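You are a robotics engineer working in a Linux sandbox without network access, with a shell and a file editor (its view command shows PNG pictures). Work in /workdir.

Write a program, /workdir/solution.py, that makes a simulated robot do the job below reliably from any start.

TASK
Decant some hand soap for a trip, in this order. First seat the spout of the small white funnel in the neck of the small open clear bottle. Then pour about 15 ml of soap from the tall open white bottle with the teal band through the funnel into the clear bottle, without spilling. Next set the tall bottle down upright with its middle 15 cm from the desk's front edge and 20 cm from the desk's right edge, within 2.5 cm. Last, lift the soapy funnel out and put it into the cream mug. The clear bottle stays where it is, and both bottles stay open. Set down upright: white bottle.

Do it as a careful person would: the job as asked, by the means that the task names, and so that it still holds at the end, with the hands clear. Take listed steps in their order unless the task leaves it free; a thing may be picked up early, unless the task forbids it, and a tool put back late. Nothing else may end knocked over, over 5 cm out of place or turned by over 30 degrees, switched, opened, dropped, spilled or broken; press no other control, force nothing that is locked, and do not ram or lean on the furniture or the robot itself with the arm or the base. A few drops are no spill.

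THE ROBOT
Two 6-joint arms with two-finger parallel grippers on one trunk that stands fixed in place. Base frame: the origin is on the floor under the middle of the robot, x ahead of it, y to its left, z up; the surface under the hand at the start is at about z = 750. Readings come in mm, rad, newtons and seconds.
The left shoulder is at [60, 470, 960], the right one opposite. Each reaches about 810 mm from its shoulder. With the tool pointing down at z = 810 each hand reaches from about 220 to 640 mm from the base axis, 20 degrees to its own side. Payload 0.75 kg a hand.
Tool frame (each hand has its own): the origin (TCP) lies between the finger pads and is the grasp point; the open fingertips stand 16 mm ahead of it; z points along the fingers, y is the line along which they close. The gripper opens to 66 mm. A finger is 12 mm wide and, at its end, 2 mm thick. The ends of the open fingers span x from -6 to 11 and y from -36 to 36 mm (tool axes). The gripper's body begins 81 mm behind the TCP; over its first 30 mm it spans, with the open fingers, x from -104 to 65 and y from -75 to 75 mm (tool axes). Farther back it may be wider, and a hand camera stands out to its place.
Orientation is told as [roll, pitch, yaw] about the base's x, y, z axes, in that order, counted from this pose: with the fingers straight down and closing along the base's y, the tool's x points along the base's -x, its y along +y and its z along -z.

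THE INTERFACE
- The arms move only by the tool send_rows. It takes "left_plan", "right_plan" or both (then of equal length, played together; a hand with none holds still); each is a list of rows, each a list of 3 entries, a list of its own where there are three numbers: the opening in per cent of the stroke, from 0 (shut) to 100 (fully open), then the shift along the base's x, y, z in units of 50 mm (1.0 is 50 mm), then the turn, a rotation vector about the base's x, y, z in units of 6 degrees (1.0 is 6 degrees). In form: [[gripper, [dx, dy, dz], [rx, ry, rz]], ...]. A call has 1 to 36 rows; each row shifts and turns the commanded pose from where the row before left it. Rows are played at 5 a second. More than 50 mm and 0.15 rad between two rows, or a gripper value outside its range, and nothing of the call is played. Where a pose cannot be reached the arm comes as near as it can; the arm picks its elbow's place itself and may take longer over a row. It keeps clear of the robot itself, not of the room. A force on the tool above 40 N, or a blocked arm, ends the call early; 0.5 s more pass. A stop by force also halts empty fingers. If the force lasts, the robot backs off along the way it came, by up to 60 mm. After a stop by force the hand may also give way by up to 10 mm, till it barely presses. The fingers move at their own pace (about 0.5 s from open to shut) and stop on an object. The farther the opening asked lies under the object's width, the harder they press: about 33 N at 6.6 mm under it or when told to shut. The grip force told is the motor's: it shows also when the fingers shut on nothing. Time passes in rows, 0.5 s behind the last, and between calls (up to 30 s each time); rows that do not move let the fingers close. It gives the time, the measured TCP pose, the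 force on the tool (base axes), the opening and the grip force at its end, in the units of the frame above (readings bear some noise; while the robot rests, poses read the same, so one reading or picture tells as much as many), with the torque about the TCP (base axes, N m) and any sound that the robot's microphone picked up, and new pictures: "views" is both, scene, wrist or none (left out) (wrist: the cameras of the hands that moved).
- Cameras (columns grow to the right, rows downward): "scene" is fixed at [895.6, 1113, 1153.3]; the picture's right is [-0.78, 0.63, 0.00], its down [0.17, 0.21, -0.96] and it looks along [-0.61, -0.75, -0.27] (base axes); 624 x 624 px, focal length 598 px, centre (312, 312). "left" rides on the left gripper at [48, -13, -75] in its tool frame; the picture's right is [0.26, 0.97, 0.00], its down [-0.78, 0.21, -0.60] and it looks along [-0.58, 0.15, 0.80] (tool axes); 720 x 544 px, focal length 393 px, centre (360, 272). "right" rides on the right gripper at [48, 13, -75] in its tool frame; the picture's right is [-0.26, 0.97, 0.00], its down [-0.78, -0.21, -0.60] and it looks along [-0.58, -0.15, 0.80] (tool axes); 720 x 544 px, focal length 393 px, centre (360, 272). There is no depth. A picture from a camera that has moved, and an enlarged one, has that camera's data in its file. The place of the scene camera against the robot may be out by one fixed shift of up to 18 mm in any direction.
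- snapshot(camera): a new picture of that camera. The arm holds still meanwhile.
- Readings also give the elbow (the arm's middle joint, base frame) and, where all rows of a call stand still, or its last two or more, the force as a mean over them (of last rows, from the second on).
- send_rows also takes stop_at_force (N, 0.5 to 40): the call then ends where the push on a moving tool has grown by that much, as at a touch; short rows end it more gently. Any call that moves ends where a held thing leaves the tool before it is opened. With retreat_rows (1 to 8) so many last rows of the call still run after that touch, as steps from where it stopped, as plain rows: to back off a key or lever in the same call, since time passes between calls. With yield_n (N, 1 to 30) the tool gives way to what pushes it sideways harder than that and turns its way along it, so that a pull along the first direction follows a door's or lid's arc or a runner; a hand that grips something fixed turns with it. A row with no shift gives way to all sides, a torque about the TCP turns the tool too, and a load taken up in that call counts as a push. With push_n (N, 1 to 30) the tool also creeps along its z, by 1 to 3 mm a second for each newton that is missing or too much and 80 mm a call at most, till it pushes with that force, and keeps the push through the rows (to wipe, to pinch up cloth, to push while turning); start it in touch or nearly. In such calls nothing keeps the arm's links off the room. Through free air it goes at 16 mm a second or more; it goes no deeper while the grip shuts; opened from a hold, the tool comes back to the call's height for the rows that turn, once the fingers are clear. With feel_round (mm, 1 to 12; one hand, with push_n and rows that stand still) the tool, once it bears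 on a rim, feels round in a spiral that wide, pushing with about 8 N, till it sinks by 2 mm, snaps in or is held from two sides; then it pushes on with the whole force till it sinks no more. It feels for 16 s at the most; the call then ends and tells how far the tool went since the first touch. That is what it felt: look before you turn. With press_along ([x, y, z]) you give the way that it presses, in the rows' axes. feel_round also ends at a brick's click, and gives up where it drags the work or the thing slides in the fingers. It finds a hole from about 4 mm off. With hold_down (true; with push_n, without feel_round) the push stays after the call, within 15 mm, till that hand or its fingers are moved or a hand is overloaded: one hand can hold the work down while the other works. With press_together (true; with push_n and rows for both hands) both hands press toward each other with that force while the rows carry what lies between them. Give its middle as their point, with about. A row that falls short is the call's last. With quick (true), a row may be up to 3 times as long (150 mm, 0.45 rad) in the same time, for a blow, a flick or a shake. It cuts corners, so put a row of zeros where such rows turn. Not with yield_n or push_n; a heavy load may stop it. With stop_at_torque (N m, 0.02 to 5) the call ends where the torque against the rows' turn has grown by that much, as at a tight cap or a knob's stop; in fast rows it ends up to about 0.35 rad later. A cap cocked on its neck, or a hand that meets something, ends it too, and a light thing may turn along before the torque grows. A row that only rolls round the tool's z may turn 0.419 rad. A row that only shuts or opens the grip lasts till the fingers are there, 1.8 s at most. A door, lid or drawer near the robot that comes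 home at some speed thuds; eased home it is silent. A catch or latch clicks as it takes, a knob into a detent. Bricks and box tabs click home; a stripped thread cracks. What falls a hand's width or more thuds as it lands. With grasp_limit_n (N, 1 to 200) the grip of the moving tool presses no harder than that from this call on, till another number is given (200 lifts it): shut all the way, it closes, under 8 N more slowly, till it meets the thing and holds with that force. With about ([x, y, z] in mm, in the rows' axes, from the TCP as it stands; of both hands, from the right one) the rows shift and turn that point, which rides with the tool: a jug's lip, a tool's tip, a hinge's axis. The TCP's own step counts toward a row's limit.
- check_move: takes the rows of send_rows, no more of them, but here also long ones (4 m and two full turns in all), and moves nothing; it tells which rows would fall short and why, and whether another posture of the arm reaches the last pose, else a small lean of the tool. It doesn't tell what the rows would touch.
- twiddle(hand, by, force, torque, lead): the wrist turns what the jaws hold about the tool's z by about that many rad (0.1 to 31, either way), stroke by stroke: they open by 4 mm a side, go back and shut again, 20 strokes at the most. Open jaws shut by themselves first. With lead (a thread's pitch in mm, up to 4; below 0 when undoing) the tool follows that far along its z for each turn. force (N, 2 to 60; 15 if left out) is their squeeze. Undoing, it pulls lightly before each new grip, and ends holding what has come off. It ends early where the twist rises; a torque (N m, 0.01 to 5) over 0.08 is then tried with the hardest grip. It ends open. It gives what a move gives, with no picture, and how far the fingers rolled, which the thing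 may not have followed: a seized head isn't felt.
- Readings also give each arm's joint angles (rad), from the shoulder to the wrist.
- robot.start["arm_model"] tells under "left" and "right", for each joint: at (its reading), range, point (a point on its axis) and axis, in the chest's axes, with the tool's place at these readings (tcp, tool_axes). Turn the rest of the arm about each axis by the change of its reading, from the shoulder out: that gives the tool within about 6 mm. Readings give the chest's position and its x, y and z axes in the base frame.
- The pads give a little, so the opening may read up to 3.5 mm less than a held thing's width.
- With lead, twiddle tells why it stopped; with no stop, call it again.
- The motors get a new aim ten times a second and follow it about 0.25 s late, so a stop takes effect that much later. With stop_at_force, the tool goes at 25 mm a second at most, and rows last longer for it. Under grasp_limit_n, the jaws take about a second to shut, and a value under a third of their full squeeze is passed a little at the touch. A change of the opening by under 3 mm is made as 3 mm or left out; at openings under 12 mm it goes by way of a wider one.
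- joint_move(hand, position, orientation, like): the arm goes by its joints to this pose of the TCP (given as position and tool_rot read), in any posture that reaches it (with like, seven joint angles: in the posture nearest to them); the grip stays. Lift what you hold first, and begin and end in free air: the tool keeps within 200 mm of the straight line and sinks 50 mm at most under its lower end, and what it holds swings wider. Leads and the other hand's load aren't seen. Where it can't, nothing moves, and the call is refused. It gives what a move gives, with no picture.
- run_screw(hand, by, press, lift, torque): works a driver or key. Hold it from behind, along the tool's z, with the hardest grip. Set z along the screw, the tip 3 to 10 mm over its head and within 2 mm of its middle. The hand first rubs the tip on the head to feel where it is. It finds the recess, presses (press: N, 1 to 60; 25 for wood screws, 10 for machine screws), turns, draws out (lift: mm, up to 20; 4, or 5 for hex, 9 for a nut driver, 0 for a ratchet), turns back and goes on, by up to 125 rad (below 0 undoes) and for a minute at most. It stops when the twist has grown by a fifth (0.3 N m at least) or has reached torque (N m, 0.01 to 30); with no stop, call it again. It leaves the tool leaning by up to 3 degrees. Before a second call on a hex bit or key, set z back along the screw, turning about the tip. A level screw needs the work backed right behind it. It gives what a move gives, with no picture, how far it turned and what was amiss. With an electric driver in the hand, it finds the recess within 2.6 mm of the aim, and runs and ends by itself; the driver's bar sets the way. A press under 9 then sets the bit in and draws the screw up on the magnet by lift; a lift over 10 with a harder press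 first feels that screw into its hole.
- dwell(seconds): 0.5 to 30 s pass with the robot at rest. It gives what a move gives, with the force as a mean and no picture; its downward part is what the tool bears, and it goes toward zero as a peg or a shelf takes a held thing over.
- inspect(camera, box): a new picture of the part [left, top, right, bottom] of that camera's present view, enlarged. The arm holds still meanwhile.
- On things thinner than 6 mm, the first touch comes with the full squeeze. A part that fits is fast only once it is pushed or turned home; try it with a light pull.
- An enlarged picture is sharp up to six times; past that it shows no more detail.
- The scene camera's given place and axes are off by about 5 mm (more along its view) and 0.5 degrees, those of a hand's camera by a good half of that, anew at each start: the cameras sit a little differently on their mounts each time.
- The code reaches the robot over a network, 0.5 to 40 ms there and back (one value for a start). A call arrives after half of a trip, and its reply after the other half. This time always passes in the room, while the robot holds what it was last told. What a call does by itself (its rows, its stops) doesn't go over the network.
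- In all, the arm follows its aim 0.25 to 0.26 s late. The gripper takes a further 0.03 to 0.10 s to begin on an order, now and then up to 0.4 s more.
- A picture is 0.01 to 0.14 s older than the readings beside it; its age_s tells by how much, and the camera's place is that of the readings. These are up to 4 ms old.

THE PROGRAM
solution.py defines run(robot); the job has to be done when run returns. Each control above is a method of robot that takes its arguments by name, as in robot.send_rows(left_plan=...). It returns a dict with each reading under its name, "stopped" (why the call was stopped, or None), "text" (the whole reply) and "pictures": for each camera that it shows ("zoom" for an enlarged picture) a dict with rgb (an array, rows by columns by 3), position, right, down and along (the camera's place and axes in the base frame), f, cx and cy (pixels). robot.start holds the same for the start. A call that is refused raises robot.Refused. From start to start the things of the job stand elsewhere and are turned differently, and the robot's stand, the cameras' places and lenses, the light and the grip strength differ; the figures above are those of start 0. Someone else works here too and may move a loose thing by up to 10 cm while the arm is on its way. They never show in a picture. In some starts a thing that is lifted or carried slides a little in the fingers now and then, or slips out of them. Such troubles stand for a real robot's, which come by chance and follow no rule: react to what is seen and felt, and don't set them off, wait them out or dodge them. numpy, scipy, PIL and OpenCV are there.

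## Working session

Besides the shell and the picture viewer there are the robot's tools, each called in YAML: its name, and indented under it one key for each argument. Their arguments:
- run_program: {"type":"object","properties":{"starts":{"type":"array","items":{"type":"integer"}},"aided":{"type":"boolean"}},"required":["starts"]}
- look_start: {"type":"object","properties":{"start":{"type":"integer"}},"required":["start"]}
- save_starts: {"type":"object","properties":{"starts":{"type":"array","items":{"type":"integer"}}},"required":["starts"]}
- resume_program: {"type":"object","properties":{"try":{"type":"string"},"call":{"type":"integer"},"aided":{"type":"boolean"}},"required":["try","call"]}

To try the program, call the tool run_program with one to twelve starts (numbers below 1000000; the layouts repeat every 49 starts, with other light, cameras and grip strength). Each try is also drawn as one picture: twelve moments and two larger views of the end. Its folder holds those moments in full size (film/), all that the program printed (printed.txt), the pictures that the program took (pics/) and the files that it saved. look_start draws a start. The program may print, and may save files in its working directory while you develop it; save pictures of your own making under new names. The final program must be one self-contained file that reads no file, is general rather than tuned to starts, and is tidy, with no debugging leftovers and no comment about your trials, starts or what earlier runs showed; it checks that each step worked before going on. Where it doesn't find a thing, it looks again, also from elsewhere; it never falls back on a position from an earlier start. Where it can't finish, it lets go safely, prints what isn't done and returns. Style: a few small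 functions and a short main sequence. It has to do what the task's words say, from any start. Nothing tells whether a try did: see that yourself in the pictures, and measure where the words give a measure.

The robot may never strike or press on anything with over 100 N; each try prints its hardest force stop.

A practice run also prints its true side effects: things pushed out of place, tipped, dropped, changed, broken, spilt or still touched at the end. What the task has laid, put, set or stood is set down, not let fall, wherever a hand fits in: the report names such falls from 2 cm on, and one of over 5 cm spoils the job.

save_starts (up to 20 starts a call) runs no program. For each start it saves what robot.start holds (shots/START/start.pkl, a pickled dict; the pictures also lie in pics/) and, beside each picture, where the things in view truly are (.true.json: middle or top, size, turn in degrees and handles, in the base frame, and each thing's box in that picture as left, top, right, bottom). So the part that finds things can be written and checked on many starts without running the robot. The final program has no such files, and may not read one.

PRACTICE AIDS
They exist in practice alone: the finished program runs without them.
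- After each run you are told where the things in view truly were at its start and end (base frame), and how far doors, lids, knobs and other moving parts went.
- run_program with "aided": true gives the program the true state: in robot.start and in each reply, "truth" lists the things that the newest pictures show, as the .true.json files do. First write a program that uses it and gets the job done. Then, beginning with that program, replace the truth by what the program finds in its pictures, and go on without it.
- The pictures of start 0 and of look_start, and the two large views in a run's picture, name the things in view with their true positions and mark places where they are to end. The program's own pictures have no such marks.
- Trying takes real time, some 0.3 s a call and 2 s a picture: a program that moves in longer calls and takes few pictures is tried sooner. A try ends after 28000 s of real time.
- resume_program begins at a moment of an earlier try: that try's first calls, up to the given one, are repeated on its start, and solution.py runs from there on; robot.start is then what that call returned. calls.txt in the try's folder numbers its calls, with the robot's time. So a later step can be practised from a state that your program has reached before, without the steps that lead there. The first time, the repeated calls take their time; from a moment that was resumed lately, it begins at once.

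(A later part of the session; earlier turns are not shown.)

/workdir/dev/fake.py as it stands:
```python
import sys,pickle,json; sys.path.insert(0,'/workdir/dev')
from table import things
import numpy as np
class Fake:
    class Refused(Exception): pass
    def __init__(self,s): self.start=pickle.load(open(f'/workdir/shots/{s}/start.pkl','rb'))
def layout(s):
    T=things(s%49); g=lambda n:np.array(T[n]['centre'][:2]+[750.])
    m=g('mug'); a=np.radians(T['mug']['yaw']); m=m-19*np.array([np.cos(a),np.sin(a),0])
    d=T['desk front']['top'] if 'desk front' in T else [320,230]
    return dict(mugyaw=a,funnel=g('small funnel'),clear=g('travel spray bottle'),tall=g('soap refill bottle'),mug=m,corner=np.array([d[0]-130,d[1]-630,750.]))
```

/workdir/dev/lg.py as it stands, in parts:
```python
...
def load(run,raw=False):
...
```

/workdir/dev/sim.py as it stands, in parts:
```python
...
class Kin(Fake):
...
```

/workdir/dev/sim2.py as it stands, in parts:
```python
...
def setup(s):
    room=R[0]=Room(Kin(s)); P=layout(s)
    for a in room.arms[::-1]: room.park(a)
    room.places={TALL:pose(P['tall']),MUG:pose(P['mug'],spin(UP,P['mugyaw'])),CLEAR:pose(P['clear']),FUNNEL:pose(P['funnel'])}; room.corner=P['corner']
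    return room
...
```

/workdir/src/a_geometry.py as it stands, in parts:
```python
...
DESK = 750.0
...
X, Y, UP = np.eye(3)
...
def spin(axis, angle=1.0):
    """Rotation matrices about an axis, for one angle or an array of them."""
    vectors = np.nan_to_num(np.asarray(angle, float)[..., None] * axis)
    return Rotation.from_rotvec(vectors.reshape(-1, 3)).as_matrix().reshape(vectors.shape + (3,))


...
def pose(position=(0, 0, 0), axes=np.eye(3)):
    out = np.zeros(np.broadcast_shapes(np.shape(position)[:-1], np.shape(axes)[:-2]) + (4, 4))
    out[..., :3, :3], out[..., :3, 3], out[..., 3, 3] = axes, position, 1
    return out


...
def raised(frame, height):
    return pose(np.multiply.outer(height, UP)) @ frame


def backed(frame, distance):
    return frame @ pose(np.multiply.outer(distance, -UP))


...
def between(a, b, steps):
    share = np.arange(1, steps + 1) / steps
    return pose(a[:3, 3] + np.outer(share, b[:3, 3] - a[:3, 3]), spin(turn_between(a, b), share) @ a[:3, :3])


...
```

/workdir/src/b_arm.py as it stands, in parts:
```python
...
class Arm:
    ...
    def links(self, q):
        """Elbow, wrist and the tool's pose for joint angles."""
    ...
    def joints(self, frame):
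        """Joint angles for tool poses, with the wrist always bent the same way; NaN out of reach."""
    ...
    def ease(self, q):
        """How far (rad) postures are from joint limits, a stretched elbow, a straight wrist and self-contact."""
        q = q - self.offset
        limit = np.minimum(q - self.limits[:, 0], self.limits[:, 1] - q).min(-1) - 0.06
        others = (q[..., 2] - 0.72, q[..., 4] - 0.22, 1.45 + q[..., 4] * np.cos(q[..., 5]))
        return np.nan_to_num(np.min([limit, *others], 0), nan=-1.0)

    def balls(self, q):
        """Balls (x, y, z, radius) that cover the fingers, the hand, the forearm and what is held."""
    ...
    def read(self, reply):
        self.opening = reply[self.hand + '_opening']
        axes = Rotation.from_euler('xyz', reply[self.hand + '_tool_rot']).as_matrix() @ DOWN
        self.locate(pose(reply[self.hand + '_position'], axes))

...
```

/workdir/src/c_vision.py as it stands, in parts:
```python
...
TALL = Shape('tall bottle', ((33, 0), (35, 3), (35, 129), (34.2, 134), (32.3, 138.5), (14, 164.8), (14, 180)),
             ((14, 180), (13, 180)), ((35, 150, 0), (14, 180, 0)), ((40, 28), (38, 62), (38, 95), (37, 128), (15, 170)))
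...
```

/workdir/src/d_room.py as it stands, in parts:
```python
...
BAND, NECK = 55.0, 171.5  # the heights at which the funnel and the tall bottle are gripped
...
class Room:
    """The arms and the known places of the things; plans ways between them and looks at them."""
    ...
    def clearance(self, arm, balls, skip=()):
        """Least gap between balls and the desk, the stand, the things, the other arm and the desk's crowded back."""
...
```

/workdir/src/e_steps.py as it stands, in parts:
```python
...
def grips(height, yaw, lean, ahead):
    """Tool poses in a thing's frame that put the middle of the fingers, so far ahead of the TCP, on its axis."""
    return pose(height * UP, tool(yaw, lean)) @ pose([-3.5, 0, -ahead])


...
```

```bash
cd /workdir; cat src/e_steps.py
```

```text
# ---------------------------------------------------------------- handling

def grips(height, yaw, lean, ahead):
    """Tool poses in a thing's frame that put the middle of the fingers, so far ahead of the TCP, on its axis."""
    return pose(height * UP, tool(yaw, lean)) @ pose([-3.5, 0, -ahead])


def comings(frames):
    """For tool poses at a thing, the paths that come in along the fingers and leave upward."""
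    return np.stack([raised(backed(frames, 70), 15), backed(frames, 70), backed(frames, 35), frames, raised(frames, 55)], -3)


def pick(room, arm, shape, grip, width, squeeze):
    """Steer the open hand to a grip on a thing, looking again at each stage, and close it."""
    room.travel(arm, comings(room.places[shape] @ grip)[0])
    standing = tilt_of(room.places[shape]) < 3
    for distance, spread in ((70, 8), (40, 5), (18, 4), (0, 3), (0, 2)):
        place = room.see(arm, shape, spread, 0.01 if standing else spread / 80)
        arm.move(backed(place @ grip, distance), 10, within=4 if distance else 1.2)
    held = np.linalg.inv(arm.pose) @ place
    arm.set_opening(0, squeeze)
    note('shut', arm.opening, held)
    if abs(arm.opening - width) > 4:
        raise Trouble(f'the fingers missed the {shape.name}')
    arm.holds, arm.held, arm.width = shape, held, arm.opening
    if place[2, 3] < DESK + 20:
        room.origins[shape] = place[:3, 3]
    del room.places[shape]
    arm.move(raised(arm.pose, 40), 5)
    room.see(arm, shape, 3, 0.04)


def release(room, arm, away, wide=True):
    """Let go of what an arm holds and go to a pose clear of it."""
    room.places[arm.holds], arm.holds = arm.pose @ arm.held, None
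    arm.set_opening(arm.opening + 6)
    if wide:
        arm.set_opening(OPEN)
    arm.move(away, 10)
    arm.set_opening(OPEN)


def upright(room, arm, point, turns, skip=()):
    """Of some turns (degrees from the arm's own heading), the roomiest tool pose that stands the held thing on a point."""
    pointing, away = arm.held[2, :2] - arm.held[0, :2], point - arm.shoulder
    yaws = np.radians(turns) + np.arctan2(away[1], away[0]) - np.arctan2(pointing[1], pointing[0])
    frames = pose(point, spin(UP, yaws)) @ np.linalg.inv(arm.held)
    return frames[np.argmax(np.minimum(room.margin(arm, comings(frames), skip), 25) - np.abs(turns) / 30)]


def stand(room, arm, point):
    """Stand what an arm holds on the desk."""
    room.ferry(arm, upright(room, arm, np.r_[point[:2], DESK + 45], np.arange(-90, -29, 5) if arm.holds is TALL else YAWS))
    with suppress(Trouble):
        room.see(arm, arm.holds, 4, 0.05)
    arm.move(levelled(arm.pose @ arm.held, np.r_[point[:2], DESK + 20]) @ np.linalg.inv(arm.held), 8, within=3)
    arm.move(raised(arm.pose, -27), 3)
    release(room, arm, raised(backed(arm.pose, 70), 10))


def pick_funnel(room, target, leans, tilt, lean_wanted, ahead):
    """Take the funnel with the arm and grip that leave most room, here and over a target thing: there the tool may
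    lean by so many degrees, and the funnel tilt by so many."""
    yaw, lean = np.meshgrid(YAWS, np.arange(-80.0, 91, 5))
    choices, options = grips(BAND, yaw, lean, ahead), []
    for arm in room.arms:
        skip = [FUNNEL, arm.other]
        here = room.margin(arm, comings(room.places[FUNNEL] @ choices), skip + [CLEAR] * is_seated(room))
        there = room.margin(arm, comings(raised(room.places[target], SEATED) @ choices), skip + [target])
        there = maximum_filter1d(np.where(np.abs(lean) <= leans, there, -99).max(1), 2 * tilt // 5 + 1, mode='nearest')
        space = np.minimum(np.minimum(here, there[:, None]), 25)
        worth = 9 * np.log(np.maximum(space + 2, 0.01)) + here / 10 - 0.08 * np.abs(lean - lean_wanted) - 3 * (lean < 10) + arm.side
        options.append((worth.max(), space.flat[worth.argmax()], worth.argmax(), arm.side, arm))
    _, space, best, _, arm = max(options)
    note('funnel grip', arm.hand, yaw.flat[best], lean.flat[best], space)
    if space < 0:
        raise Trouble('the funnel is out of reach')
    room.park(arm.other)
    pick(room, arm, FUNNEL, choices.reshape(-1, 4, 4)[best], 51, 12)
    return arm


def is_seated(room):
    if FUNNEL not in room.places:
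        return False
    miss = carry(np.linalg.inv(room.places[CLEAR]), room.places[FUNNEL][:3, 3]) - SEATED * UP
    return bool(length(miss[:2]) < 14 and abs(miss[2]) < 11 and tilt_of(room.places[FUNNEL]) < 14)


# ---------------------------------------------------------------- step 1: the funnel into the neck

def sight_neck(room, arm):
    """The clear bottle's mouth, from two views of the other arm that the funnel's tip ties together."""
    other, views, errors, yaws = arm.other, [], [], []

    def cost(yaw):
        if not yaws:
            return abs(yaw) / 3
        return abs(yaw - yaws[0] - 90 * arm.side) / 6 + 100 * np.cos(np.radians(yaw - yaws[0])) ** 4
    for _ in range(2):
        yaws.append(room.viewpoint(other, carry(room.places[CLEAR], MOUTH * UP), 210, 33, cost))
        views.append(room.look(other, skin(CLEAR, room.places[CLEAR]), 7))
        room.see(other, FUNNEL, 7, 0.02)
        errors.append(arm.pose[:3, :3] @ arm.held[:3, 3])
    views[0].place(errors[1] - errors[0])
    place = locate(views, CLEAR, room.places[CLEAR], 7, 0.012)[0]
    place, score = best_of(fit(views, CLEAR, place @ pose(axes=spin(UP, turn)), 3, 0.012) for turn in range(6))
    note('neck', place, score, errors[1] - errors[0])
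    if score < 0.3:
        raise Trouble('the clear bottle is not where it was')
    room.places[CLEAR] = place
    return carry(place, MOUTH * UP)


def lower_spout(room, arm, mouth):
    """Steer the spout over the mouth and dip it in; where it lands on the rim, lift it and try again."""
    tip, dip, out = room.place_of(FUNNEL)[:3, 3], 0, mouth - arm.shoulder
    drift = out[:2] * out[2] / length(out[:2]) ** 2  # of a dip, for each mm
    for _ in range(24):
        height = tip[2] - mouth[2]
        aside = (tip - mouth)[:2] + drift * np.clip(height + 1, 0, 5)
        note('miss', aside, height, dip)
        if height < -17:
            return True
        if height < -2.5:
            arm.nudge(tip, np.r_[-0.65 * aside, -min(height + 21, 7)])
            dip = 0
        elif dip or (height < 5.5 and length(aside) < 0.9):
            dip = -dip or height + 7
            arm.dip(tip, dip)
            dip = max(dip, 0)
        else:
            arm.nudge(tip, np.r_[-0.65 * aside, 0 if 1.5 < height < 4.5 else -min(height - 4, 7)])
        last, tip = tip, room.see(arm.other, FUNNEL, 2.5)[:3, 3]
        if height < -2.5 and last[2] - tip[2] < 1:
            break
    return False


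def seat_funnel(room):
    if is_seated(room):
        return
    arm = room.holder(FUNNEL) or pick_funnel(room, CLEAR, 90, 0, 45, 9)
    seat = carry(room.places[CLEAR], SEATED * UP)
    room.travel(arm, raised(upright(room, arm, seat, YAWS, [CLEAR, arm.other]), 66))
    for _ in range(3):
        arm.move(levelled(room.see(arm, FUNNEL, 4, 0.08), seat + 44 * UP) @ np.linalg.inv(arm.held), 6, within=3)
        arm.settle()
        if lower_spout(room, arm, sight_neck(room, arm)):
            break
        arm.move(raised(arm.pose, 25), 5)
    else:
        raise Trouble('the spout does not go into the neck')
    release(room, arm, backed(arm.pose, 60))
    check_seat(room, arm.other)


def check_seat(room, arm):
    room.see(arm, CLEAR, 4)
    room.see(arm, FUNNEL, 4, 0.04)
    if not is_seated(room):
        raise Trouble('the funnel does not sit in the neck')


# ---------------------------------------------------------------- step 2: pouring

DOSE = 15.0  # ml
FLOOR, RISE = 1.7, 1.84  # the clear bottle's inner floor, and the height of a millilitre in it


def pick_tall(room):
    """Take the tall bottle by its neck, from the side."""
    arm, yaw = room.right, np.arange(-60.0, 71, 5)
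    choices = grips(NECK, yaw, 85, 8)
    space = np.minimum(room.margin(arm, comings(room.places[TALL] @ choices), [TALL]), 25)
    best = np.argmax(space - np.abs(yaw - 10) / 10)
    note('tall grip', yaw[best], space[best])
    if space[best] < 3:
        raise Trouble('the tall bottle is out of reach')
    pick(room, arm, TALL, choices[best], 27, 200)
    return arm


def rolled(frame, degrees):
    return frame @ pose(axes=spin(-UP, np.radians(degrees)))


def lip_of(arm):
    """The point of the held tall bottle that it pours over, in its own frame."""
    return 13.5 * unit(arm.held[1, :3] * [1, 1, 0]) + 180 * UP


def tipped(room, arm, yaw, tilts):
    """Tool poses that tip the held tall bottle toward a heading (degrees); at the end only the wrist rolls."""
    lip, tilts = lip_of(arm), np.asarray(tilts, float)
    facing = pose(axes=spin(UP, -np.arctan2(lip[1], lip[0]))) @ pose(-lip)
    level = pose(carry(room.places[FUNNEL], 58 * UP) + 38 * UP - 3 * heading(yaw), spin(UP, np.radians(yaw)) @ spin(Y, np.pi / 2))
    away = np.multiply.outer(np.maximum(60 - tilts, 0), 0.9 * UP - 1.3 * heading(yaw))
    return pose(away) @ rolled(level @ facing @ np.linalg.inv(arm.held), tilts - 90)


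def soap_level(view, earlier, place, amount):
    """Millilitres in the clear bottle: how far up its far wall is tinted since an earlier view of a known amount."""
    heights, away = np.arange(FLOOR + amount * RISE, 55, 0.25), -carry(np.linalg.inv(place), view.eye)
    arc = 11 * heading(np.degrees(np.arctan2(away[1], away[0])) + np.r_[-60:-14:5, 15:61:5])
    now, then = (sample(v.light, v.project(carry(place, arc + heights[:, None, None] * UP))) + 12 for v in (view, earlier))
    tint = np.median(np.log(now / then) @ [-0.5, 1, -0.5], 1)
    return amount + np.argmax(np.r_[0, np.cumsum(np.minimum(tint, 0.12) - 0.04)]) * 0.25 / RISE


def check_grip(room, arm):
    """The neck of the tall bottle has to sit deep in the fingers."""
    room.see(arm, TALL, 4, 0.05)
    note('grip', carry(arm.held, NECK * UP))
    if carry(arm.held, NECK * UP)[0] > 8:
        raise Trouble('the tall bottle has slid in the fingers')


def aim_lip(room, arm, wanted):
    """Bring the lip of the tall bottle to where a tool pose should have it, as the left camera sees it."""
    for _ in range(6):
        view = room.look(room.left, skin(FUNNEL, raised(room.places[FUNNEL], 60)), 10)
        place, score = locate([view], TALL, room.place_of(TALL), 6, 0.03)
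        shift = carry(wanted @ arm.held, lip_of(arm)) - carry(place, lip_of(arm))
        note('lip', carry(place, lip_of(arm)) - carry(room.places[FUNNEL], 58 * UP), shift, tilt_of(place), score)
        if score < 0.25:
            break
        if length(shift) < 4:
            return
        arm.move(pose(shift) @ arm.pose, 3)
        arm.settle()
    raise Trouble('the lip of the tall bottle does not get over the funnel')


def trickle(room, arm):
    """Dip the tall bottle again and again, farther or less far by what came, till the clear bottle holds the dose."""
    bottle, start, step = skin(CLEAR, room.places[CLEAR]), room.poured, 0
    earlier = room.look(room.left, bottle)
    while room.poured < DOSE - 1:
        if room.tilt > LAST_TILT:
            raise Trouble('no more soap comes')
        check_grip(room, arm)
        arm.trace(rolled(arm.pose, step + np.array([3, 6, 6, 6, 6, 3, 0])), rest=29 if room.poured else 10)
        room.tilt, view = room.tilt + step, room.look(room.left, bottle)
        came = max(soap_level(view, earlier, room.places[CLEAR], start) - room.poured, 0)
        note('dip', room.tilt, tilt_of(arm.pose @ arm.held), came, room.poured + came)
        if room.poured + came < start + 0.4:
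            earlier, step = view, 1.5
        else:
            room.poured += came
            step = min(0.9 * (np.sqrt(np.clip(DOSE - room.poured, 0, 4)) - np.sqrt(came)), 0.7) + 0.06 * came


def prepare_pour(room, arm):
    """Choose the heading to pour toward and take the left camera to where it sees the funnel and the clear bottle."""
    yaws, tilts = np.arange(60.0, 141, 5), range(0, 111, 22)
    space = np.array([room.margin(arm, tipped(room, arm, yaw, tilts), [FUNNEL, room.left]) for yaw in yaws])
    yaw = yaws[np.argmax(np.minimum(space, 12) - np.abs(yaws - 100) / 10)]
    note('plan pour', yaw, space.max())
    if space.max() < 0:
        raise Trouble('no room to pour')
    arm.claim = arm.joints(tipped(room, arm, yaw, tilts))
    room.viewpoint(room.left, carry(room.places[CLEAR], 90 * UP), 230, 33, lambda facing: abs(facing + 65) / 3)
    arm.claim = ()
    check_seat(room, room.left)
    return yaw


def pour(room):
    if room.poured >= DOSE - 1:
        return
    seat_funnel(room)
    room.park(room.left)
    arm = pick_tall(room)
    yaw = prepare_pour(room, arm)
    room.ferry(arm, tipped(room, arm, yaw, 0))
    check_grip(room, arm)
    room.tilt = max(room.tilt - 5, FIRST_TILT)
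    try:
        arm.trace(pose(12 * (UP - heading(yaw))) @ tipped(room, arm, yaw, np.linspace(5, room.tilt, 16)))
        arm.settle()
        check_seat(room, room.left)
        aim_lip(room, arm, tipped(room, arm, yaw, room.tilt))
        trickle(room, arm)
    finally:
        if arm.holds:
            back = tipped(room, arm, yaw, np.r_[tilt_of(arm.pose @ arm.held):0:-6, 0])
            arm.trace(pose(arm.pose[:3, 3] - back[0, :3, 3]) @ back)


# ---------------------------------------------------------------- steps 3 and 4: putting away

def set_down(room):
    arm, goal = room.right, room.corner + [150, 200, 0]
    room.park(room.left)
    if not arm.holds and length(room.places[TALL][:2, 3] - goal[:2]) > 14:
        pick_tall(room)
    if arm.holds:
        stand(room, arm, goal)
        if length(room.see(arm, TALL, 5, 0.02)[:2, 3] - goal[:2]) > 14:
            raise Trouble('the tall bottle stands off its place')
        arm.move(raised(arm.pose, 60))


def over_mug(room, arm, yaw, lean):
    """Tool poses that hold the middle of the funnel's band at the middle of the mug's rim."""
    return pose(carry(room.places[MUG], 95 * UP), tool(yaw, lean)) @ pose(-carry(arm.held, BAND * UP))


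def stow_funnel(room):
    if room.stowed:
        return
    arm = room.holder(FUNNEL) or pick_funnel(room, MUG, 50, 20, 10, 11)
    yaw, lean = combinations(YAWS, range(-50, 51, 5))
    frames = over_mug(room, arm, yaw, lean)
    tilt = tilt_of(frames @ arm.held)
    space = np.minimum(room.margin(arm, np.stack([raised(frames, 80), frames], 1), [MUG, arm.other]), 20)
    best = np.argmax(space - 0.3 * np.abs(lean) - 0.2 * tilt - 3 * np.maximum(tilt - 22, 0) - 5 * length(frames[:, :3, 1] - arm.pose[:3, 1]))
    note('plan mug', yaw[best], lean[best], tilt[best], space[best])
    room.travel(arm, raised(frames[best], 80))
    arm.claim = arm.joints(frames[best][None])
    room.viewpoint(arm.other, carry(room.places[MUG], 95 * UP), 250, 40)
    arm.claim = ()
    for height, spread in ((70, 8), (35, 4), (-6 + abs(lean[best]) / 6, 3)):
        room.see(arm.other, MUG, spread)
        room.see(arm.other, FUNNEL, spread)
        arm.move(raised(over_mug(room, arm, yaw[best], lean[best]), height), 6, within=1.5)
    release(room, arm, raised(arm.pose, 70), wide=False)
    if not look_into_mug(room):
        raise Trouble('the funnel is not in the mug')
```

```bash
cd /workdir; cat dev/sum.sh dev/n.sh dev/mk.sh dev/debug.py; for r in runs/045_start5 runs/045_start8 runs/045_start15 runs/045_start39 runs/044_start0 runs/044_start21 runs/044_start35; do echo == $r; grep -E "miss|neck|TROUBLE" $r/notes.txt | cut -c1-150; done
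```

```text
#!/bin/sh
# one-screen summary of a run
sh /workdir/dev/n.sh $1 | grep -E "corner|calibration|dip|lip|neck|DONE|TROUBLE|plan|grip [lr]|tall grip|STOP|floor" | awk '{if($2=="dip") {if($5>0) printf "(%s %s) ",$4,$5} else printf "%s; ",$0}' | sed 's/\.00//g; s/  */ /g'; echo
sh /workdir/dev/n.sh $1 | grep " see " | awk '{k=$3" "$4; s=$NF+0; if(!(k in a)||s<a[k]) {a[k]=s; c[k]=$1}} END{for(k in a) printf "%s min %s @%s; ",k,a[k],c[k]; print ""}'
echo misses: $(grep -c " miss " /workdir/runs/$1*/notes.txt)
#!/bin/sh
# notes of a run from a call on, compact
awk -v a=${2:-0} -v b=${3:-99999} '$1>=a && $1<=b' /workdir/runs/$1*/notes.txt | sed 's/  */ /g; s/ bottle//; s/\.0\([],]\)/\1/g' | cut -c1-125
#!/bin/sh
cd /workdir; cat src/[a-f]_*.py $1 dev/debug.py > solution.py; python3 -m pyflakes solution.py 2>/dev/null; python3 -c "import solution"
import pickle,time as _time
np.set_printoptions(precision=1,suppress=True,linewidth=200)
LOG=[]; TRUTH={}; CALLS=[0]
def note(*a):
    def f(v):
        if isinstance(v,np.ndarray) and v.shape==(4,4): return f'{v[:3,3]} ax{(100*v[:2,2])}' + (' z%.2f'%v[2,2] if v[2,2]<.9 else '')
        return f'{v:.2f}' if isinstance(v,(float,np.floating)) else str(v)
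    if ROOM and a[0] in ('DONE','neck','TROUBLE','plan pour','plan mug','funnel grip','mark'): STATES[CALLS[0]]=pickle.dumps(state(ROOM[0]))
    NOTES.write(f'{CALLS[0]:3d} '+' '.join(map(f,a))+'\n'); NOTES.flush()
NOTES=open('notes.txt','w')
NAMES={'small funnel':'funnel','travel spray bottle':'clear','soap refill bottle':'tall','mug':'mug'}
class Spy:
    def __init__(self,robot): self.r=robot; self.start=robot.start; self.Refused=robot.Refused; self.last=None
    def __getattr__(self,n):
        def call(**k):
            r=getattr(self.r,n)(**k); CALLS[0]+=1
            if r.get('stopped'): note('STOPPED',r['stopped'])
            if 'left_position' in r: self.reply=r
            for t in r.get('truth') or []:
                if t['name'] in NAMES:
                    v=(t['centre'],t.get('tilt'))
                    if TRUTH.get(t['name'])!=v: note('      true',NAMES[t['name']],*v)
                    TRUTH[t['name']]=v
            return r
        return call
_View=View
class View(_View):
    def __init__(self,picture,arm):
        super().__init__(picture,arm)
        if picture is not arm.robot.start['pictures'][arm.hand]:
            LOG.append(dict(call=CALLS[0],hand=arm.hand,q=self.q,opening=self.opening,offset=arm.offset,mount=arm.mount,holds=arm.holds and arm.holds.name,held=arm.held,pic=dict(picture,rgb=cv2.imencode('.png',picture['rgb'])[1])))
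_run=run
PLAYS=[]
_Arm=Arm
class Arm(_Arm):
    def play(self,aims,rest=0,**o):
        q0=self.q
        try: super().play(aims,rest,**o)
        finally: PLAYS.append(dict(call=CALLS[0],hand=self.hand,t=self.robot.reply['time_s'],aim=self.aim,q0=q0,q=self.q,slack=self.slack,n=len(aims),rest=rest,force=self.robot.reply[self.hand+'_ft_force'],j=np.array(self.robot.reply[self.hand+'_joint angles'])[JOINTS]+self.offset,opening=self.opening))
ROOM=[]; STATES={}
def state(room):
    d={k:v for k,v in vars(room).items() if k not in('robot','arms','left','right','places','origins')}
    for k in('places','origins'): d[k]={s.name:v for s,v in getattr(room,k).items()}
    return d,[{k:(v and v.name if k=='holds' else v) for k,v in vars(a).items() if k not in('robot','other')} for a in room.arms]
_Room=Room
class Room(_Room):
    def __init__(self,robot): super().__init__(robot); ROOM[:]=[self]
def dump(robot):
    pickle.dump(PLAYS,open('plays.pkl','wb')); pickle.dump((robot.start,STATES),open('states.pkl','wb')); pickle.dump(LOG,open('log.pkl','wb'))
def restore(robot,run,call):
    start,states=pickle.load(open(f'/workdir/runs/{run}/states.pkl','rb')); spy=Spy(robot); spy.start=start; CALLS[0]=call
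    room=Room(spy); d,arms=pickle.loads(states[call]); S={s.name:s for s in(FUNNEL,CLEAR,TALL,MUG)}
    for k in('places','origins'): d[k]={S[n]:v for n,v in d[k].items()}
    vars(room).update(d)
    for a,v in zip(room.arms,arms): vars(a).update(v); a.holds=a.holds and S[a.holds]
    return room
def run(robot):
    try: _run(Spy(robot))
    finally: dump(robot)
== runs/045_start5
 70 neck [431.8  16.  744.6] ax[ 1.6 -1. ] 0.38 [ -2.4  -3.2 -10.1]
 70 miss [-1.5  0.8] 19.36 0
 72 miss [-1.7  1.4] 9.54 0
 74 miss [-1.5  1.7] 3.19 0
 76 miss [-0.6  1.3] 2.65 0
 78 miss [ 1.8 -2.4] 4.90 0
 80 miss [ 0.8 -1.1] 3.86 0
 82 miss [ 0.8 -1.1] 3.72 0
 84 miss [ 0.8 -0.5] 3.75 0
 86 miss [ 0.4 -0.1] 3.40 0
 88 miss [-0.9  1.4] -2.42 10.40
 90 miss [-1.   0.3] 5.73 0
 92 miss [-0.5  1.2] 2.11 0
 94 miss [-0.5  1.2] 1.14 0
 96 miss [-0.  -0.7] 6.81 0
 98 miss [ 0.9 -0.7] 4.08 0
100 miss [0.4 0.3] 2.44 0
102 miss [ 0.8 -0.3] -2.32 9.44
104 miss [-1.2 -0.8] 2.40 0
106 miss [ 0.6 -0.7] 3.92 0
108 miss [ 1.3 -1.2] 5.23 0
110 miss [-0.2  0.9] 2.03 0
112 miss [0.4 0.7] -2.15 9.03
114 miss [-1.1 -0. ] 3.40 0
116 miss [ 0.3 -0.7] 4.73 0
131 neck [431.4  17.4 743.2] ax[ 1.2 -0.8] 0.37 [-1.4 -2.7 -8.3]
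131 miss [-2.7  2.2] 21.21 0
133 miss [-1.3  0.4] 10.96 0
135 miss [ 0.4 -2.3] 5.27 0
137 miss [-0.2  1.2] 2.46 0
139 miss [-0.3  1.7] 1.31 0
141 miss [-0.1 -2. ] 6.68 0
143 miss [-1.2  0.7] 2.37 0
145 miss [0.6 0.4] 3.35 0
147 miss [ 1.1 -1. ] -0.37 10.35
149 miss [ 0.8 -2.5] 6.89 0
151 miss [-0.3  1.1] 1.06 0
153 miss [0.4 3. ] 2.64 0
155 miss [-0.1  1. ] 3.63 0
157 miss [ 0.2 -0.2] 2.19 0
159 miss [-0.8 -2.1] -5.63 9.19
161 miss [-0.6 -0.7] -12.57 0
163 miss [-0.  -0.4] -19.63 0
263 TROUBLE set_down the right arm cannot follow its path
== runs/045_start8
 67 neck [ 487.2 -103.8  749.4] ax[0.4 0. ] 0.48 [ 1.1 -0.7 -0.4]
 67 miss [-5.  -3.3] 20.19 0
 69 miss [-1.2 -1.8] 17.53 0
 71 miss [ 0.5 -0.5] 10.30 0
 73 miss [-0.6  1.9] 2.50 0
 75 miss [-0.5  0.9] 1.68 0
 77 miss [-0.2  0.3] 0.61 0
 79 miss [ 1.1 -0.8] -0.49 7.61
 81 miss [ 1.4 -1.3] 0.60 0
 83 miss [-0.3 -0.4] 2.45 0
 85 miss [-0.4  1.2] -5.21 9.45
 87 miss [ 0.1 -0.3] -11.08 0
 89 miss [ 0.3 -0.7] -17.14 0
144 TROUBLE pour the tall bottle has slid in the fingers
== runs/045_start15
 36 TROUBLE seat_funnel the funnel is not where it was
104 TROUBLE seat_funnel the funnel is not where it was
136 neck [437.5 -76.4 749.2] ax[-0.   0.2] 0.48 [ 5.2  1.4 -2.1]
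136 miss [0.9 3.2] 21.37 0
138 miss [ 1.5 -0.6] 17.92 0
140 miss [ 0.5 -0.6] 9.42 0
142 miss [-0.3  0.3] 3.67 0
144 miss [-0.7 -0.3] 0.22 10.67
146 miss [-1.6 -0.2] 3.16 0
148 miss [0.5 0.2] 4.72 0
150 miss [0.1 0.1] 0.48 11.72
152 miss [-0.9  1.4] 3.71 0
154 miss [-0.6  0.2] 5.42 0
156 miss [0.6 0.5] 0.44 12.42
158 miss [0.1 0.6] 4.73 0
160 miss [0.7 0.5] 0.53 11.73
162 miss [ 0.4 -0.3] 3.59 0
164 miss [1.  0.7] 0.54 10.59
166 miss [1. 1.] 4.71 0
168 miss [0.8 0.2] 5.45 0
170 miss [1.4 1. ] 0.44 12.45
172 miss [-0.2 -0.1] 2.68 0
174 miss [0.3 0.4] 0.43 9.68
176 miss [-0.  -0.6] 5.75 0
178 miss [-0.4 -0.2] 3.53 0
180 miss [-0.6  1.9] -8.15 10.53
182 miss [-0.9 -0.5] -12.52 0
193 TROUBLE seat_funnel the funnel is not where it was
222 TROUBLE seat_funnel the funnel is not where it was
255 neck [436.8 -75.5 749.4] ax[-0.1  0.1] 0.47 [ 0.8  2.  -1. ]
255 miss [-0.2  3.1] 20.63 0
257 miss [-0.3  0.8] 16.19 0
259 miss [ 0.3 -0.7] 8.74 0
261 miss [ 0.8 -0.8] 4.67 0
263 miss [ 0.5 -0.6] 4.15 0
265 miss [-0.5  0.1] -6.10 11.15
267 miss [0.6 0.2] -12.17 0
269 miss [-0.7 -2.8] -16.92 0
271 miss [-0.9 -0.4] -21.81 0
== runs/045_start39
 68 neck [503.2  55.1 749.3] ax[1.2 0.1] 0.45 [-0.1  2.3 -1.2]
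 68 miss [-4.7  4.4] 19.54 0
 70 miss [-2.  -0.2] 14.67 0
 72 miss [-1.2  1.7] 4.60 0
 74 miss [-1.   1.8] 1.65 0
 76 miss [-0.5  0.3] 2.28 0
 78 miss [ 1.6 -1.7] 0.79 9.28
 80 miss [ 2.  -1.7] 4.46 0
 82 miss [ 0.7 -1.1] 4.47 0
 84 miss [ 0.2 -0.6] 6.06 0
 86 miss [0.3 0.3] 1.76 0
 88 miss [-0.9 -0.7] -4.50 8.76
 90 miss [-1.1 -0.3] -11.05 0
 92 miss [-1.  -0.4] -18.39 0
== runs/044_start0
 64 neck [539.3 -57.1 750.4] ax[-0.1 -0. ] 0.44 [ 2.1  0.7 -2. ]
 64 miss [ 4.8 -2.1] 16.48 0
 66 miss [3.9 0.1] 8.23 0
 68 miss [-0.3 -1.2] 2.77 0
 70 miss [-0.9 -1. ] 1.84 0
 72 miss [-1.  -0.9] 1.30 0
 74 miss [-1.6  1.3] 0.39 0
 76 miss [1.2 0.7] 5.39 0
 78 miss [ 1.4 -0.9] 6.87 0
 80 miss [0.7 0.8] 4.08 0
 82 miss [-1.  -0.4] 3.34 0
 84 miss [-0.9  0.2] 2.37 0
 86 miss [-1.1 -1.4] -0.43 9.37
 88 miss [-1.1  0.2] -0.01 0
 90 miss [-0.7  0.7] 4.14 0
 92 miss [1.8 0.7] 4.58 0
 94 miss [-1.1 -0.3] 4.17 0
 96 miss [-1.1  0.4] 3.35 0
 98 miss [-0.8  0.8] 3.04 0
100 miss [ 1.2 -1.2] 5.74 0
102 miss [-0.6 -0.1] 3.73 0
104 miss [-0.5  0. ] -3.91 10.73
106 miss [-1.2 -0.1] -12.31 0
108 miss [-1.2 -0.1] -19.11 0
== runs/044_start21
 65 neck [ 571.6 -136.6  752.3] ax[-0.4  2.3] 0.45 [-1.3  2.2  1. ]
 65 miss [0.4 0.4] 18.82 0
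 67 miss [ 0.1 -1. ] 9.69 0
 69 miss [ 0.9 -0.8] 5.45 0
 71 miss [ 0.1 -0.4] 3.68 0
 73 miss [-0.3 -0.8] -4.98 10.68
 75 miss [-1.4 -1.3] -14.83 0
 77 miss [-2.1 -0.9] -21.16 0
== runs/044_start35
 39 TROUBLE seat_funnel the funnel is not where it was
101 neck [533.5 -43.4 751.8] ax[0.3 0.1] 0.43 [1.1 3.4 0.8]
101 miss [ 6.5 -5.4] 21.99 0
103 miss [2.3 0.5] 12.03 0
105 miss [ 1.6 -0.2] 8.24 0
107 miss [ 1.1 -0.4] 5.23 0
109 miss [-0.8 -0.5] 2.65 0
111 miss [1.5 1. ] 2.59 0
113 miss [0.1 0.3] 2.53 0
115 miss [-1.6  0.7] -7.59 9.53
117 miss [-0.4  0.3] -13.34 0
119 miss [0.8 0.2] -19.29 0
```

```bash
cd /workdir; cat dev/sim2.py | head -120; sh dev/n.sh 045_start5 255 275; ls shots | wc -l
```

```text
exec(open('/workdir/dev/sim.py').read().split("if __name__")[0])
OUT=[]
def note(*a):
    if a[0].split()[0] in('viewpoint','funnel','plan','tall'): OUT.append(' '.join(f'{v:.0f}' if isinstance(v,float) else str(v)[:1 if i else 7] for i,v in enumerate(a[:5] if a[0]=='viewpoint' else a)))
Room.look=lambda self,arm,points=None,spread=0: View(self.robot.start['pictures'][arm.hand],arm)
def fit(views,shape,place,spread,lean=0): return place,1.0
def soap_level(view,empty,place,a): return R[0].poured+(3 if (R[0].right.pose@R[0].right.held)[2,2]<.1 else 0)
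_so=Arm.set_opening
def so(self,mm,squeeze=200):
    _so(self,mm if mm else (51 if squeeze<20 else 27),squeeze)
Arm.set_opening=so
_sr=Kin.send_rows
def sr(self,**k): self.state['time_s']+=1; return _sr(self,**k)
Kin.send_rows=sr
R=[None]
def setup(s):
    room=R[0]=Room(Kin(s)); P=layout(s)
    for a in room.arms[::-1]: room.park(a)
    room.places={TALL:pose(P['tall']),MUG:pose(P['mug'],spin(UP,P['mugyaw'])),CLEAR:pose(P['clear']),FUNNEL:pose(P['funnel'])}; room.corner=P['corner']
    return room
if __name__=='__main__':
  for s in (map(int,sys.argv[1:]) if sys.argv[1:] else range(49)):
    room=setup(s); OUT.clear(); t=time.time()
    try:
        for st in (seat_funnel,pour,set_down,stow_funnel): st(room)
        for a in room.arms: room.park(a)
    except Trouble as e: OUT.append('!! '+st.__name__+' '+str(e))
    print(s,'|'.join(OUT).replace('viewpoi','v'),flush=True)
255 true tall [451, -88, 877] 7
256 true tall [288, -212, 891] 2
257 see right tall [ 285.1 -199.5 801.8] ax[-0.7 1.2] 0.54
258 true funnel [445, 4, 831] 1
258 true tall [289, -219, 857] 2
259 true tall [289, -219, 841] 2
260 true tall [291, -218, 840] 0
263 TROUBLE set_down the right arm cannot follow its path
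52
```

```bash
cd /workdir; cat dev/sim.py | head -60; cat > dev/sd.py <<'E'
exec(open('/workdir/dev/sim2.py').read().split("if __name__=='__main__':\n  for")[0])
C=np.array([layout(s)['corner'][:2]+[150,200] for s in range(49)]); print(C.min(0),C.max(0)); print(C[np.argsort(C[:,0])[:10]])
room=setup(5); arm=room.right
held=np.linalg.inv(grips(NECK,0,85,8))
turns=np.arange(-100,-9,10)
print(turns)
for g in [(290,-200),(280,-200),(280,-100),(300,-150),(280,-240)]:
    p=np.r_[g,DESK]; away=p-arm.shoulder
    fr=pose(p,spin(UP,np.radians(turns)+np.arctan2(away[1],away[0])))@np.linalg.inv(held)
    print(g)
    for name,f in(('low',fr),('back70',raised(backed(fr,70),10)),('back45',raised(backed(fr,45),10)),('hi',raised(fr,45)),('b70hi',raised(backed(fr,70),70))):
        q=arm.joints(f); print(' ',name,(100*arm.ease(q)).round(), room.clearance(arm,arm.balls(q),[TALL,arm.other]).round())
E
cd dev; python3 sd.py
```

```text
"""Kinematic stand-in for the robot, to check planning code offline."""
import os,glob,time; os.chdir('/workdir')
exec(''.join(open(f).read() for f in sorted(glob.glob('src/[a-f]_*.py'))))
from fake import *
np.set_printoptions(precision=1,suppress=True,linewidth=200)
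def note(*a): pass
PLAY=PLAY*0
class Kin(Fake):
    def __init__(self,s):
        super().__init__(s); self.state={k:v for k,v in self.start.items()}; self.rows=0
    def send_rows(self,left_plan=None,right_plan=None,**k):
        for h,plan in (('left',left_plan),('right',right_plan)):
            for g,d,r in plan or []:
                self.rows+=1
                self.state[h+'_position']=np.add(self.state[h+'_position'],np.multiply(d,50))
                self.state[h+'_tool_rot']=(Rotation.from_rotvec(np.radians(np.multiply(r,6)))*Rotation.from_euler('xyz',self.state[h+'_tool_rot'])).as_euler('xyz')
                self.state[h+'_opening']=g*.66
        return dict(self.state,stopped=None)
    def snapshot(self,camera): return self.start
if __name__=='__main__':
    for s in range(0,49,4):
        room=Room(Kin(s)); t=time.time()
        for shift in (0,40,-35):
            for arm in room.arms[::-1]: room.park(arm)
            for arm,post in itertools.product(room.arms,SURVEY):
                try: room.park(arm,shift,post)
                except Trouble as e: print(s,shift,post,e)
        print(s,room.robot.rows,round(time.time()-t,1))
[ 290. -250.] [ 390. -150.]
[[ 290. -150.]
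 [ 290. -150.]
 [ 290. -200.]
 [ 290. -200.]
 [ 290. -250.]
 [ 290. -250.]
 [ 290. -250.]
 [ 290. -200.]
 [ 290. -150.]
 [ 290. -250.]]
[-100  -90  -80  -70  -60  -50  -40  -30  -20  -10]
(290, -200)
  low [-12.  -5.   0.   4.   8.  10.  11.   6.  -3. -10.] [27. 27. 27. 27. 27. 27. 27. 27. 27. 27.]
  back70 [-12.  -8.  -5.  -2.   1.   3.   5.   6.   1.  -9.] [43. 43. 43. 43. 43. 43. 43. 43. 43. 43.]
  back45 [-12.  -7.  -3.   1.   4.   6.   8.   9.   1.  -9.] [41. 41. 41. 41. 41. 41. 41. 41. 41. 41.]
  hi [-4.  3.  8. 13. 17. 21. 25. 26. 16.  3.] [72. 72. 72. 72. 72. 72. 72. 72. 72. 72.]
  b70hi [-3.  5.  8. 11. 14. 18. 23. 30. 20.  8.] [103. 103. 103. 103. 103. 103. 103. 103. 103. 103.]
(280, -200)
  low [-13.  -6.  -1.   3.   6.   9.  10.   5.  -4. -11.] [27. 27. 27. 27. 27. 27. 27. 27. 27. 27.]
  back70 [-14. -10.  -6.  -3.  -0.   2.   4.   5.   0. -10.] [43. 43. 43. 43. 43. 43. 43. 43. 43. 43.]
  back45 [-14.  -9.  -4.  -0.   3.   5.   7.   8.   0.  -9.] [41. 41. 41. 41. 41. 41. 41. 41. 41. 41.]
  hi [-6.  1.  7. 12. 16. 20. 24. 26. 16.  3.] [72. 72. 72. 72. 72. 72. 72. 72. 72. 72.]
  b70hi [-2.  3.  6.  9. 13. 17. 21. 28. 18.  7.] [103. 103. 103. 103. 103. 103. 103. 103. 103. 103.]
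(280, -100)
  low [12. 16. 18. 21. 23. 24. 25. 17.  6. -5.] [27. 27. 27. 27. 27. 27. 27. 27. 27. 27.]
  back70 [-0. 15. 17. 17. 17. 18. 19. 19.  8. -4.] [43. 43. 43. 43. 43. 43. 43. 43. 43. 43.]
  back45 [ 5. 18. 18. 19. 20. 21. 22. 20.  8. -4.] [41. 41. 41. 41. 41. 41. 41. 41. 41. 41.]
  hi [12. 26. 29. 31. 34. 36. 39. 32. 19.  3.] [72. 72. 72. 72. 72. 72. 72. 72. 72. 72.]
  b70hi [-5. 10. 25. 32. 33. 35. 38. 42. 36. 17.] [103. 103. 103. 103. 103. 103. 103. 103. 103. 103.]
(300, -150)
  low [ 1.  6. 10. 14. 16. 18. 19. 13.  3. -7.] [33. 27. 27. 27. 27. 27. 27. 27. 27. 28.]
  back70 [ 2.  6.  7.  9. 11. 12. 13. 14.  5. -5.] [43. 43. 43. 43. 43. 43. 43. 43. 43. 43.]
  back45 [ 4.  6.  9. 11. 13. 15. 16. 16.  5. -5.] [41. 41. 41. 41. 41. 41. 41. 41. 41. 41.]
  hi [11. 16. 20. 24. 27. 30. 33. 29. 18.  3.] [72. 72. 72. 72. 72. 72. 72. 72. 72. 72.]
  b70hi [-4. 10. 23. 24. 25. 28. 32. 37. 31. 20.] [103. 103. 103. 103. 103. 103. 103. 103. 103. 103.]
(280, -240)
  low [-19. -12.  -7.  -2.   1.   4.   5.   0.  -9. -14.] [27. 27. 27. 27. 27. 27. 27. 27. 27. 27.]
  back70 [-23. -18. -13.  -9.  -6.  -3.  -1.   0.  -3. -14.] [43. 43. 43. 43. 43. 43. 43. 43. 43. 43.]
  back45 [-22. -16. -10.  -6.  -3.   0.   2.   3.  -3. -13.] [41. 41. 41. 41. 41. 41. 41. 41. 41. 41.]
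  hi [-13.  -6.   0.   5.  10.  14.  18.  23.  17.   4.] [72. 72. 72. 72. 72. 72. 72. 72. 72. 72.]
  b70hi [-12.  -7.  -3.   1.   5.   9.  14.  22.  13.   0.] [103. 103. 103. 103. 103. 103. 103. 103. 103. 103.]
```

```bash
cd /workdir; cat > dev/t1.py <<'E'
exec(open('/workdir/dev/sim.py').read().split("if __name__")[0])
import pickle
np.set_printoptions(precision=2)
P=pickle.load(open('runs/045_start5/plays.pkl','rb')); start,S=pickle.load(open('runs/045_start5/states.pkl','rb'))
d,arms=pickle.loads(S[263]); room=Room(Kin(5)); arm=room.right; vars(arm).update(arms[1]); arm.holds=None
print(arm.limits.T, arm.offset)
for p in P:
    if 250<p['call']<266: print(p['call'],p['hand'],p['q'],arm.links(p['q'])[2][:3,3],arm.links(p['q'])[2][:3,2],arm.ease(p['q']),p['force'])
f=between(arm.pose,raised(backed(arm.pose,70),10),8); q=arm.joints(f); print(q,arm.ease(q))
E
cd dev; python3 t1.py
```

```text
[[-3.05 -1.82  0.03 -3.05 -1.83 -3.05]
 [ 3.05  1.22  3.11  3.05  2.2   3.05]] [-0.01  0.   -0.    0.1   0.01 -0.05]
252 right [ 1.25  0.95  1.21 -1.66  1.36  0.72] [426.17  11.89 914.5 ] [ 0.99 -0.1  -0.04] 0.217298530835269 [-0.5, -1.5, -2.3]
254 right [ 1.19  0.65  1.67 -1.82  1.35  2.3 ] [426.32 -63.85 962.16] [ 1.   -0.05  0.02] 0.5088956904749404 [3.5, 16.2, -11.7]
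255 left [ 0.33 -0.53  1.94  0.03  1.68 -0.3 ] [ 254.57 -396.84 1098.24] [ 0.04  0.05 -1.  ] 0.4733742356973561 [8.2, -3.6, 7.2]
256 right [ 1.42  0.46  1.89 -1.17  1.86  2.41] [ 279.02 -193.08  977.56] [ 0.8  -0.59 -0.07] 0.01499183185317099 [4.0, 13.6, -9.5]
258 right [ 1.42  0.53  1.92 -1.14  1.82  2.5 ] [ 279.52 -199.41  943.55] [ 0.8  -0.6  -0.06] -0.05416343780303512 [-0.6, 2.4, 2.6]
259 right [ 1.42  0.58  1.92 -1.14  1.81  2.56] [ 280.47 -199.74  926.69] [ 0.8  -0.6  -0.06] -0.10063339848494635 [-2.4, -11.1, 17.9]
260 right [ 1.42  0.59  1.92 -1.13  1.79  2.57] [ 280.49 -199.98  920.11] [ 0.8  -0.59 -0.06] -0.09879255199116233 [-1.8, -4.3, 6.4]
261 right [ 1.42  0.59  1.92 -1.13  1.8   2.57] [ 280.57 -199.97  920.01] [ 0.8  -0.59 -0.06] -0.09870929383022231 [-1.8, -3.3, 6.6]
262 right [ 1.42  0.6   1.92 -1.13  1.79  2.57] [ 280.28 -199.93  918.41] [ 0.8  -0.6  -0.07] -0.0925604368221109 [-0.5, -3.8, 4.2]
263 right [ 1.42  0.6   1.92 -1.13  1.79  2.57] [ 280.27 -199.94  918.21] [ 0.8  -0.6  -0.07] -0.09291773460519126 [-0.1, -3.1, 4.3]
264 left [ 0.32 -0.53  1.94  0.03  1.68 -0.3 ] [ 253.18 -398.79 1097.24] [ 0.04  0.04 -1.  ] 0.469016750826089 [5.5, -2.3, 3.0]
265 left [ 0.32 -0.53  1.94  0.03  1.68 -0.3 ] [ 253.08 -398.88 1097.24] [ 0.04  0.04 -1.  ] 0.46888132574011127 [5.2, -2.0, 1.3]
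[[ 1.44  0.6   1.9  -1.11  1.81  2.56]
 [ 1.46  0.6   1.88 -1.1   1.82  2.55]
 [ 1.47  0.61  1.86 -1.09  1.84  2.54]
 [ 1.49  0.61  1.84 -1.08  1.86  2.54]
 [ 1.51  0.62  1.82 -1.07  1.87  2.53]
 [ 1.53  0.62  1.8  -1.05  1.89  2.52]
 [ 1.54  0.63  1.78 -1.04  1.91  2.51]
 [ 1.56  0.63  1.76 -1.04  1.93  2.5 ]] [-0.1  -0.11 -0.11 -0.12 -0.13 -0.13 -0.14 -0.14]
```

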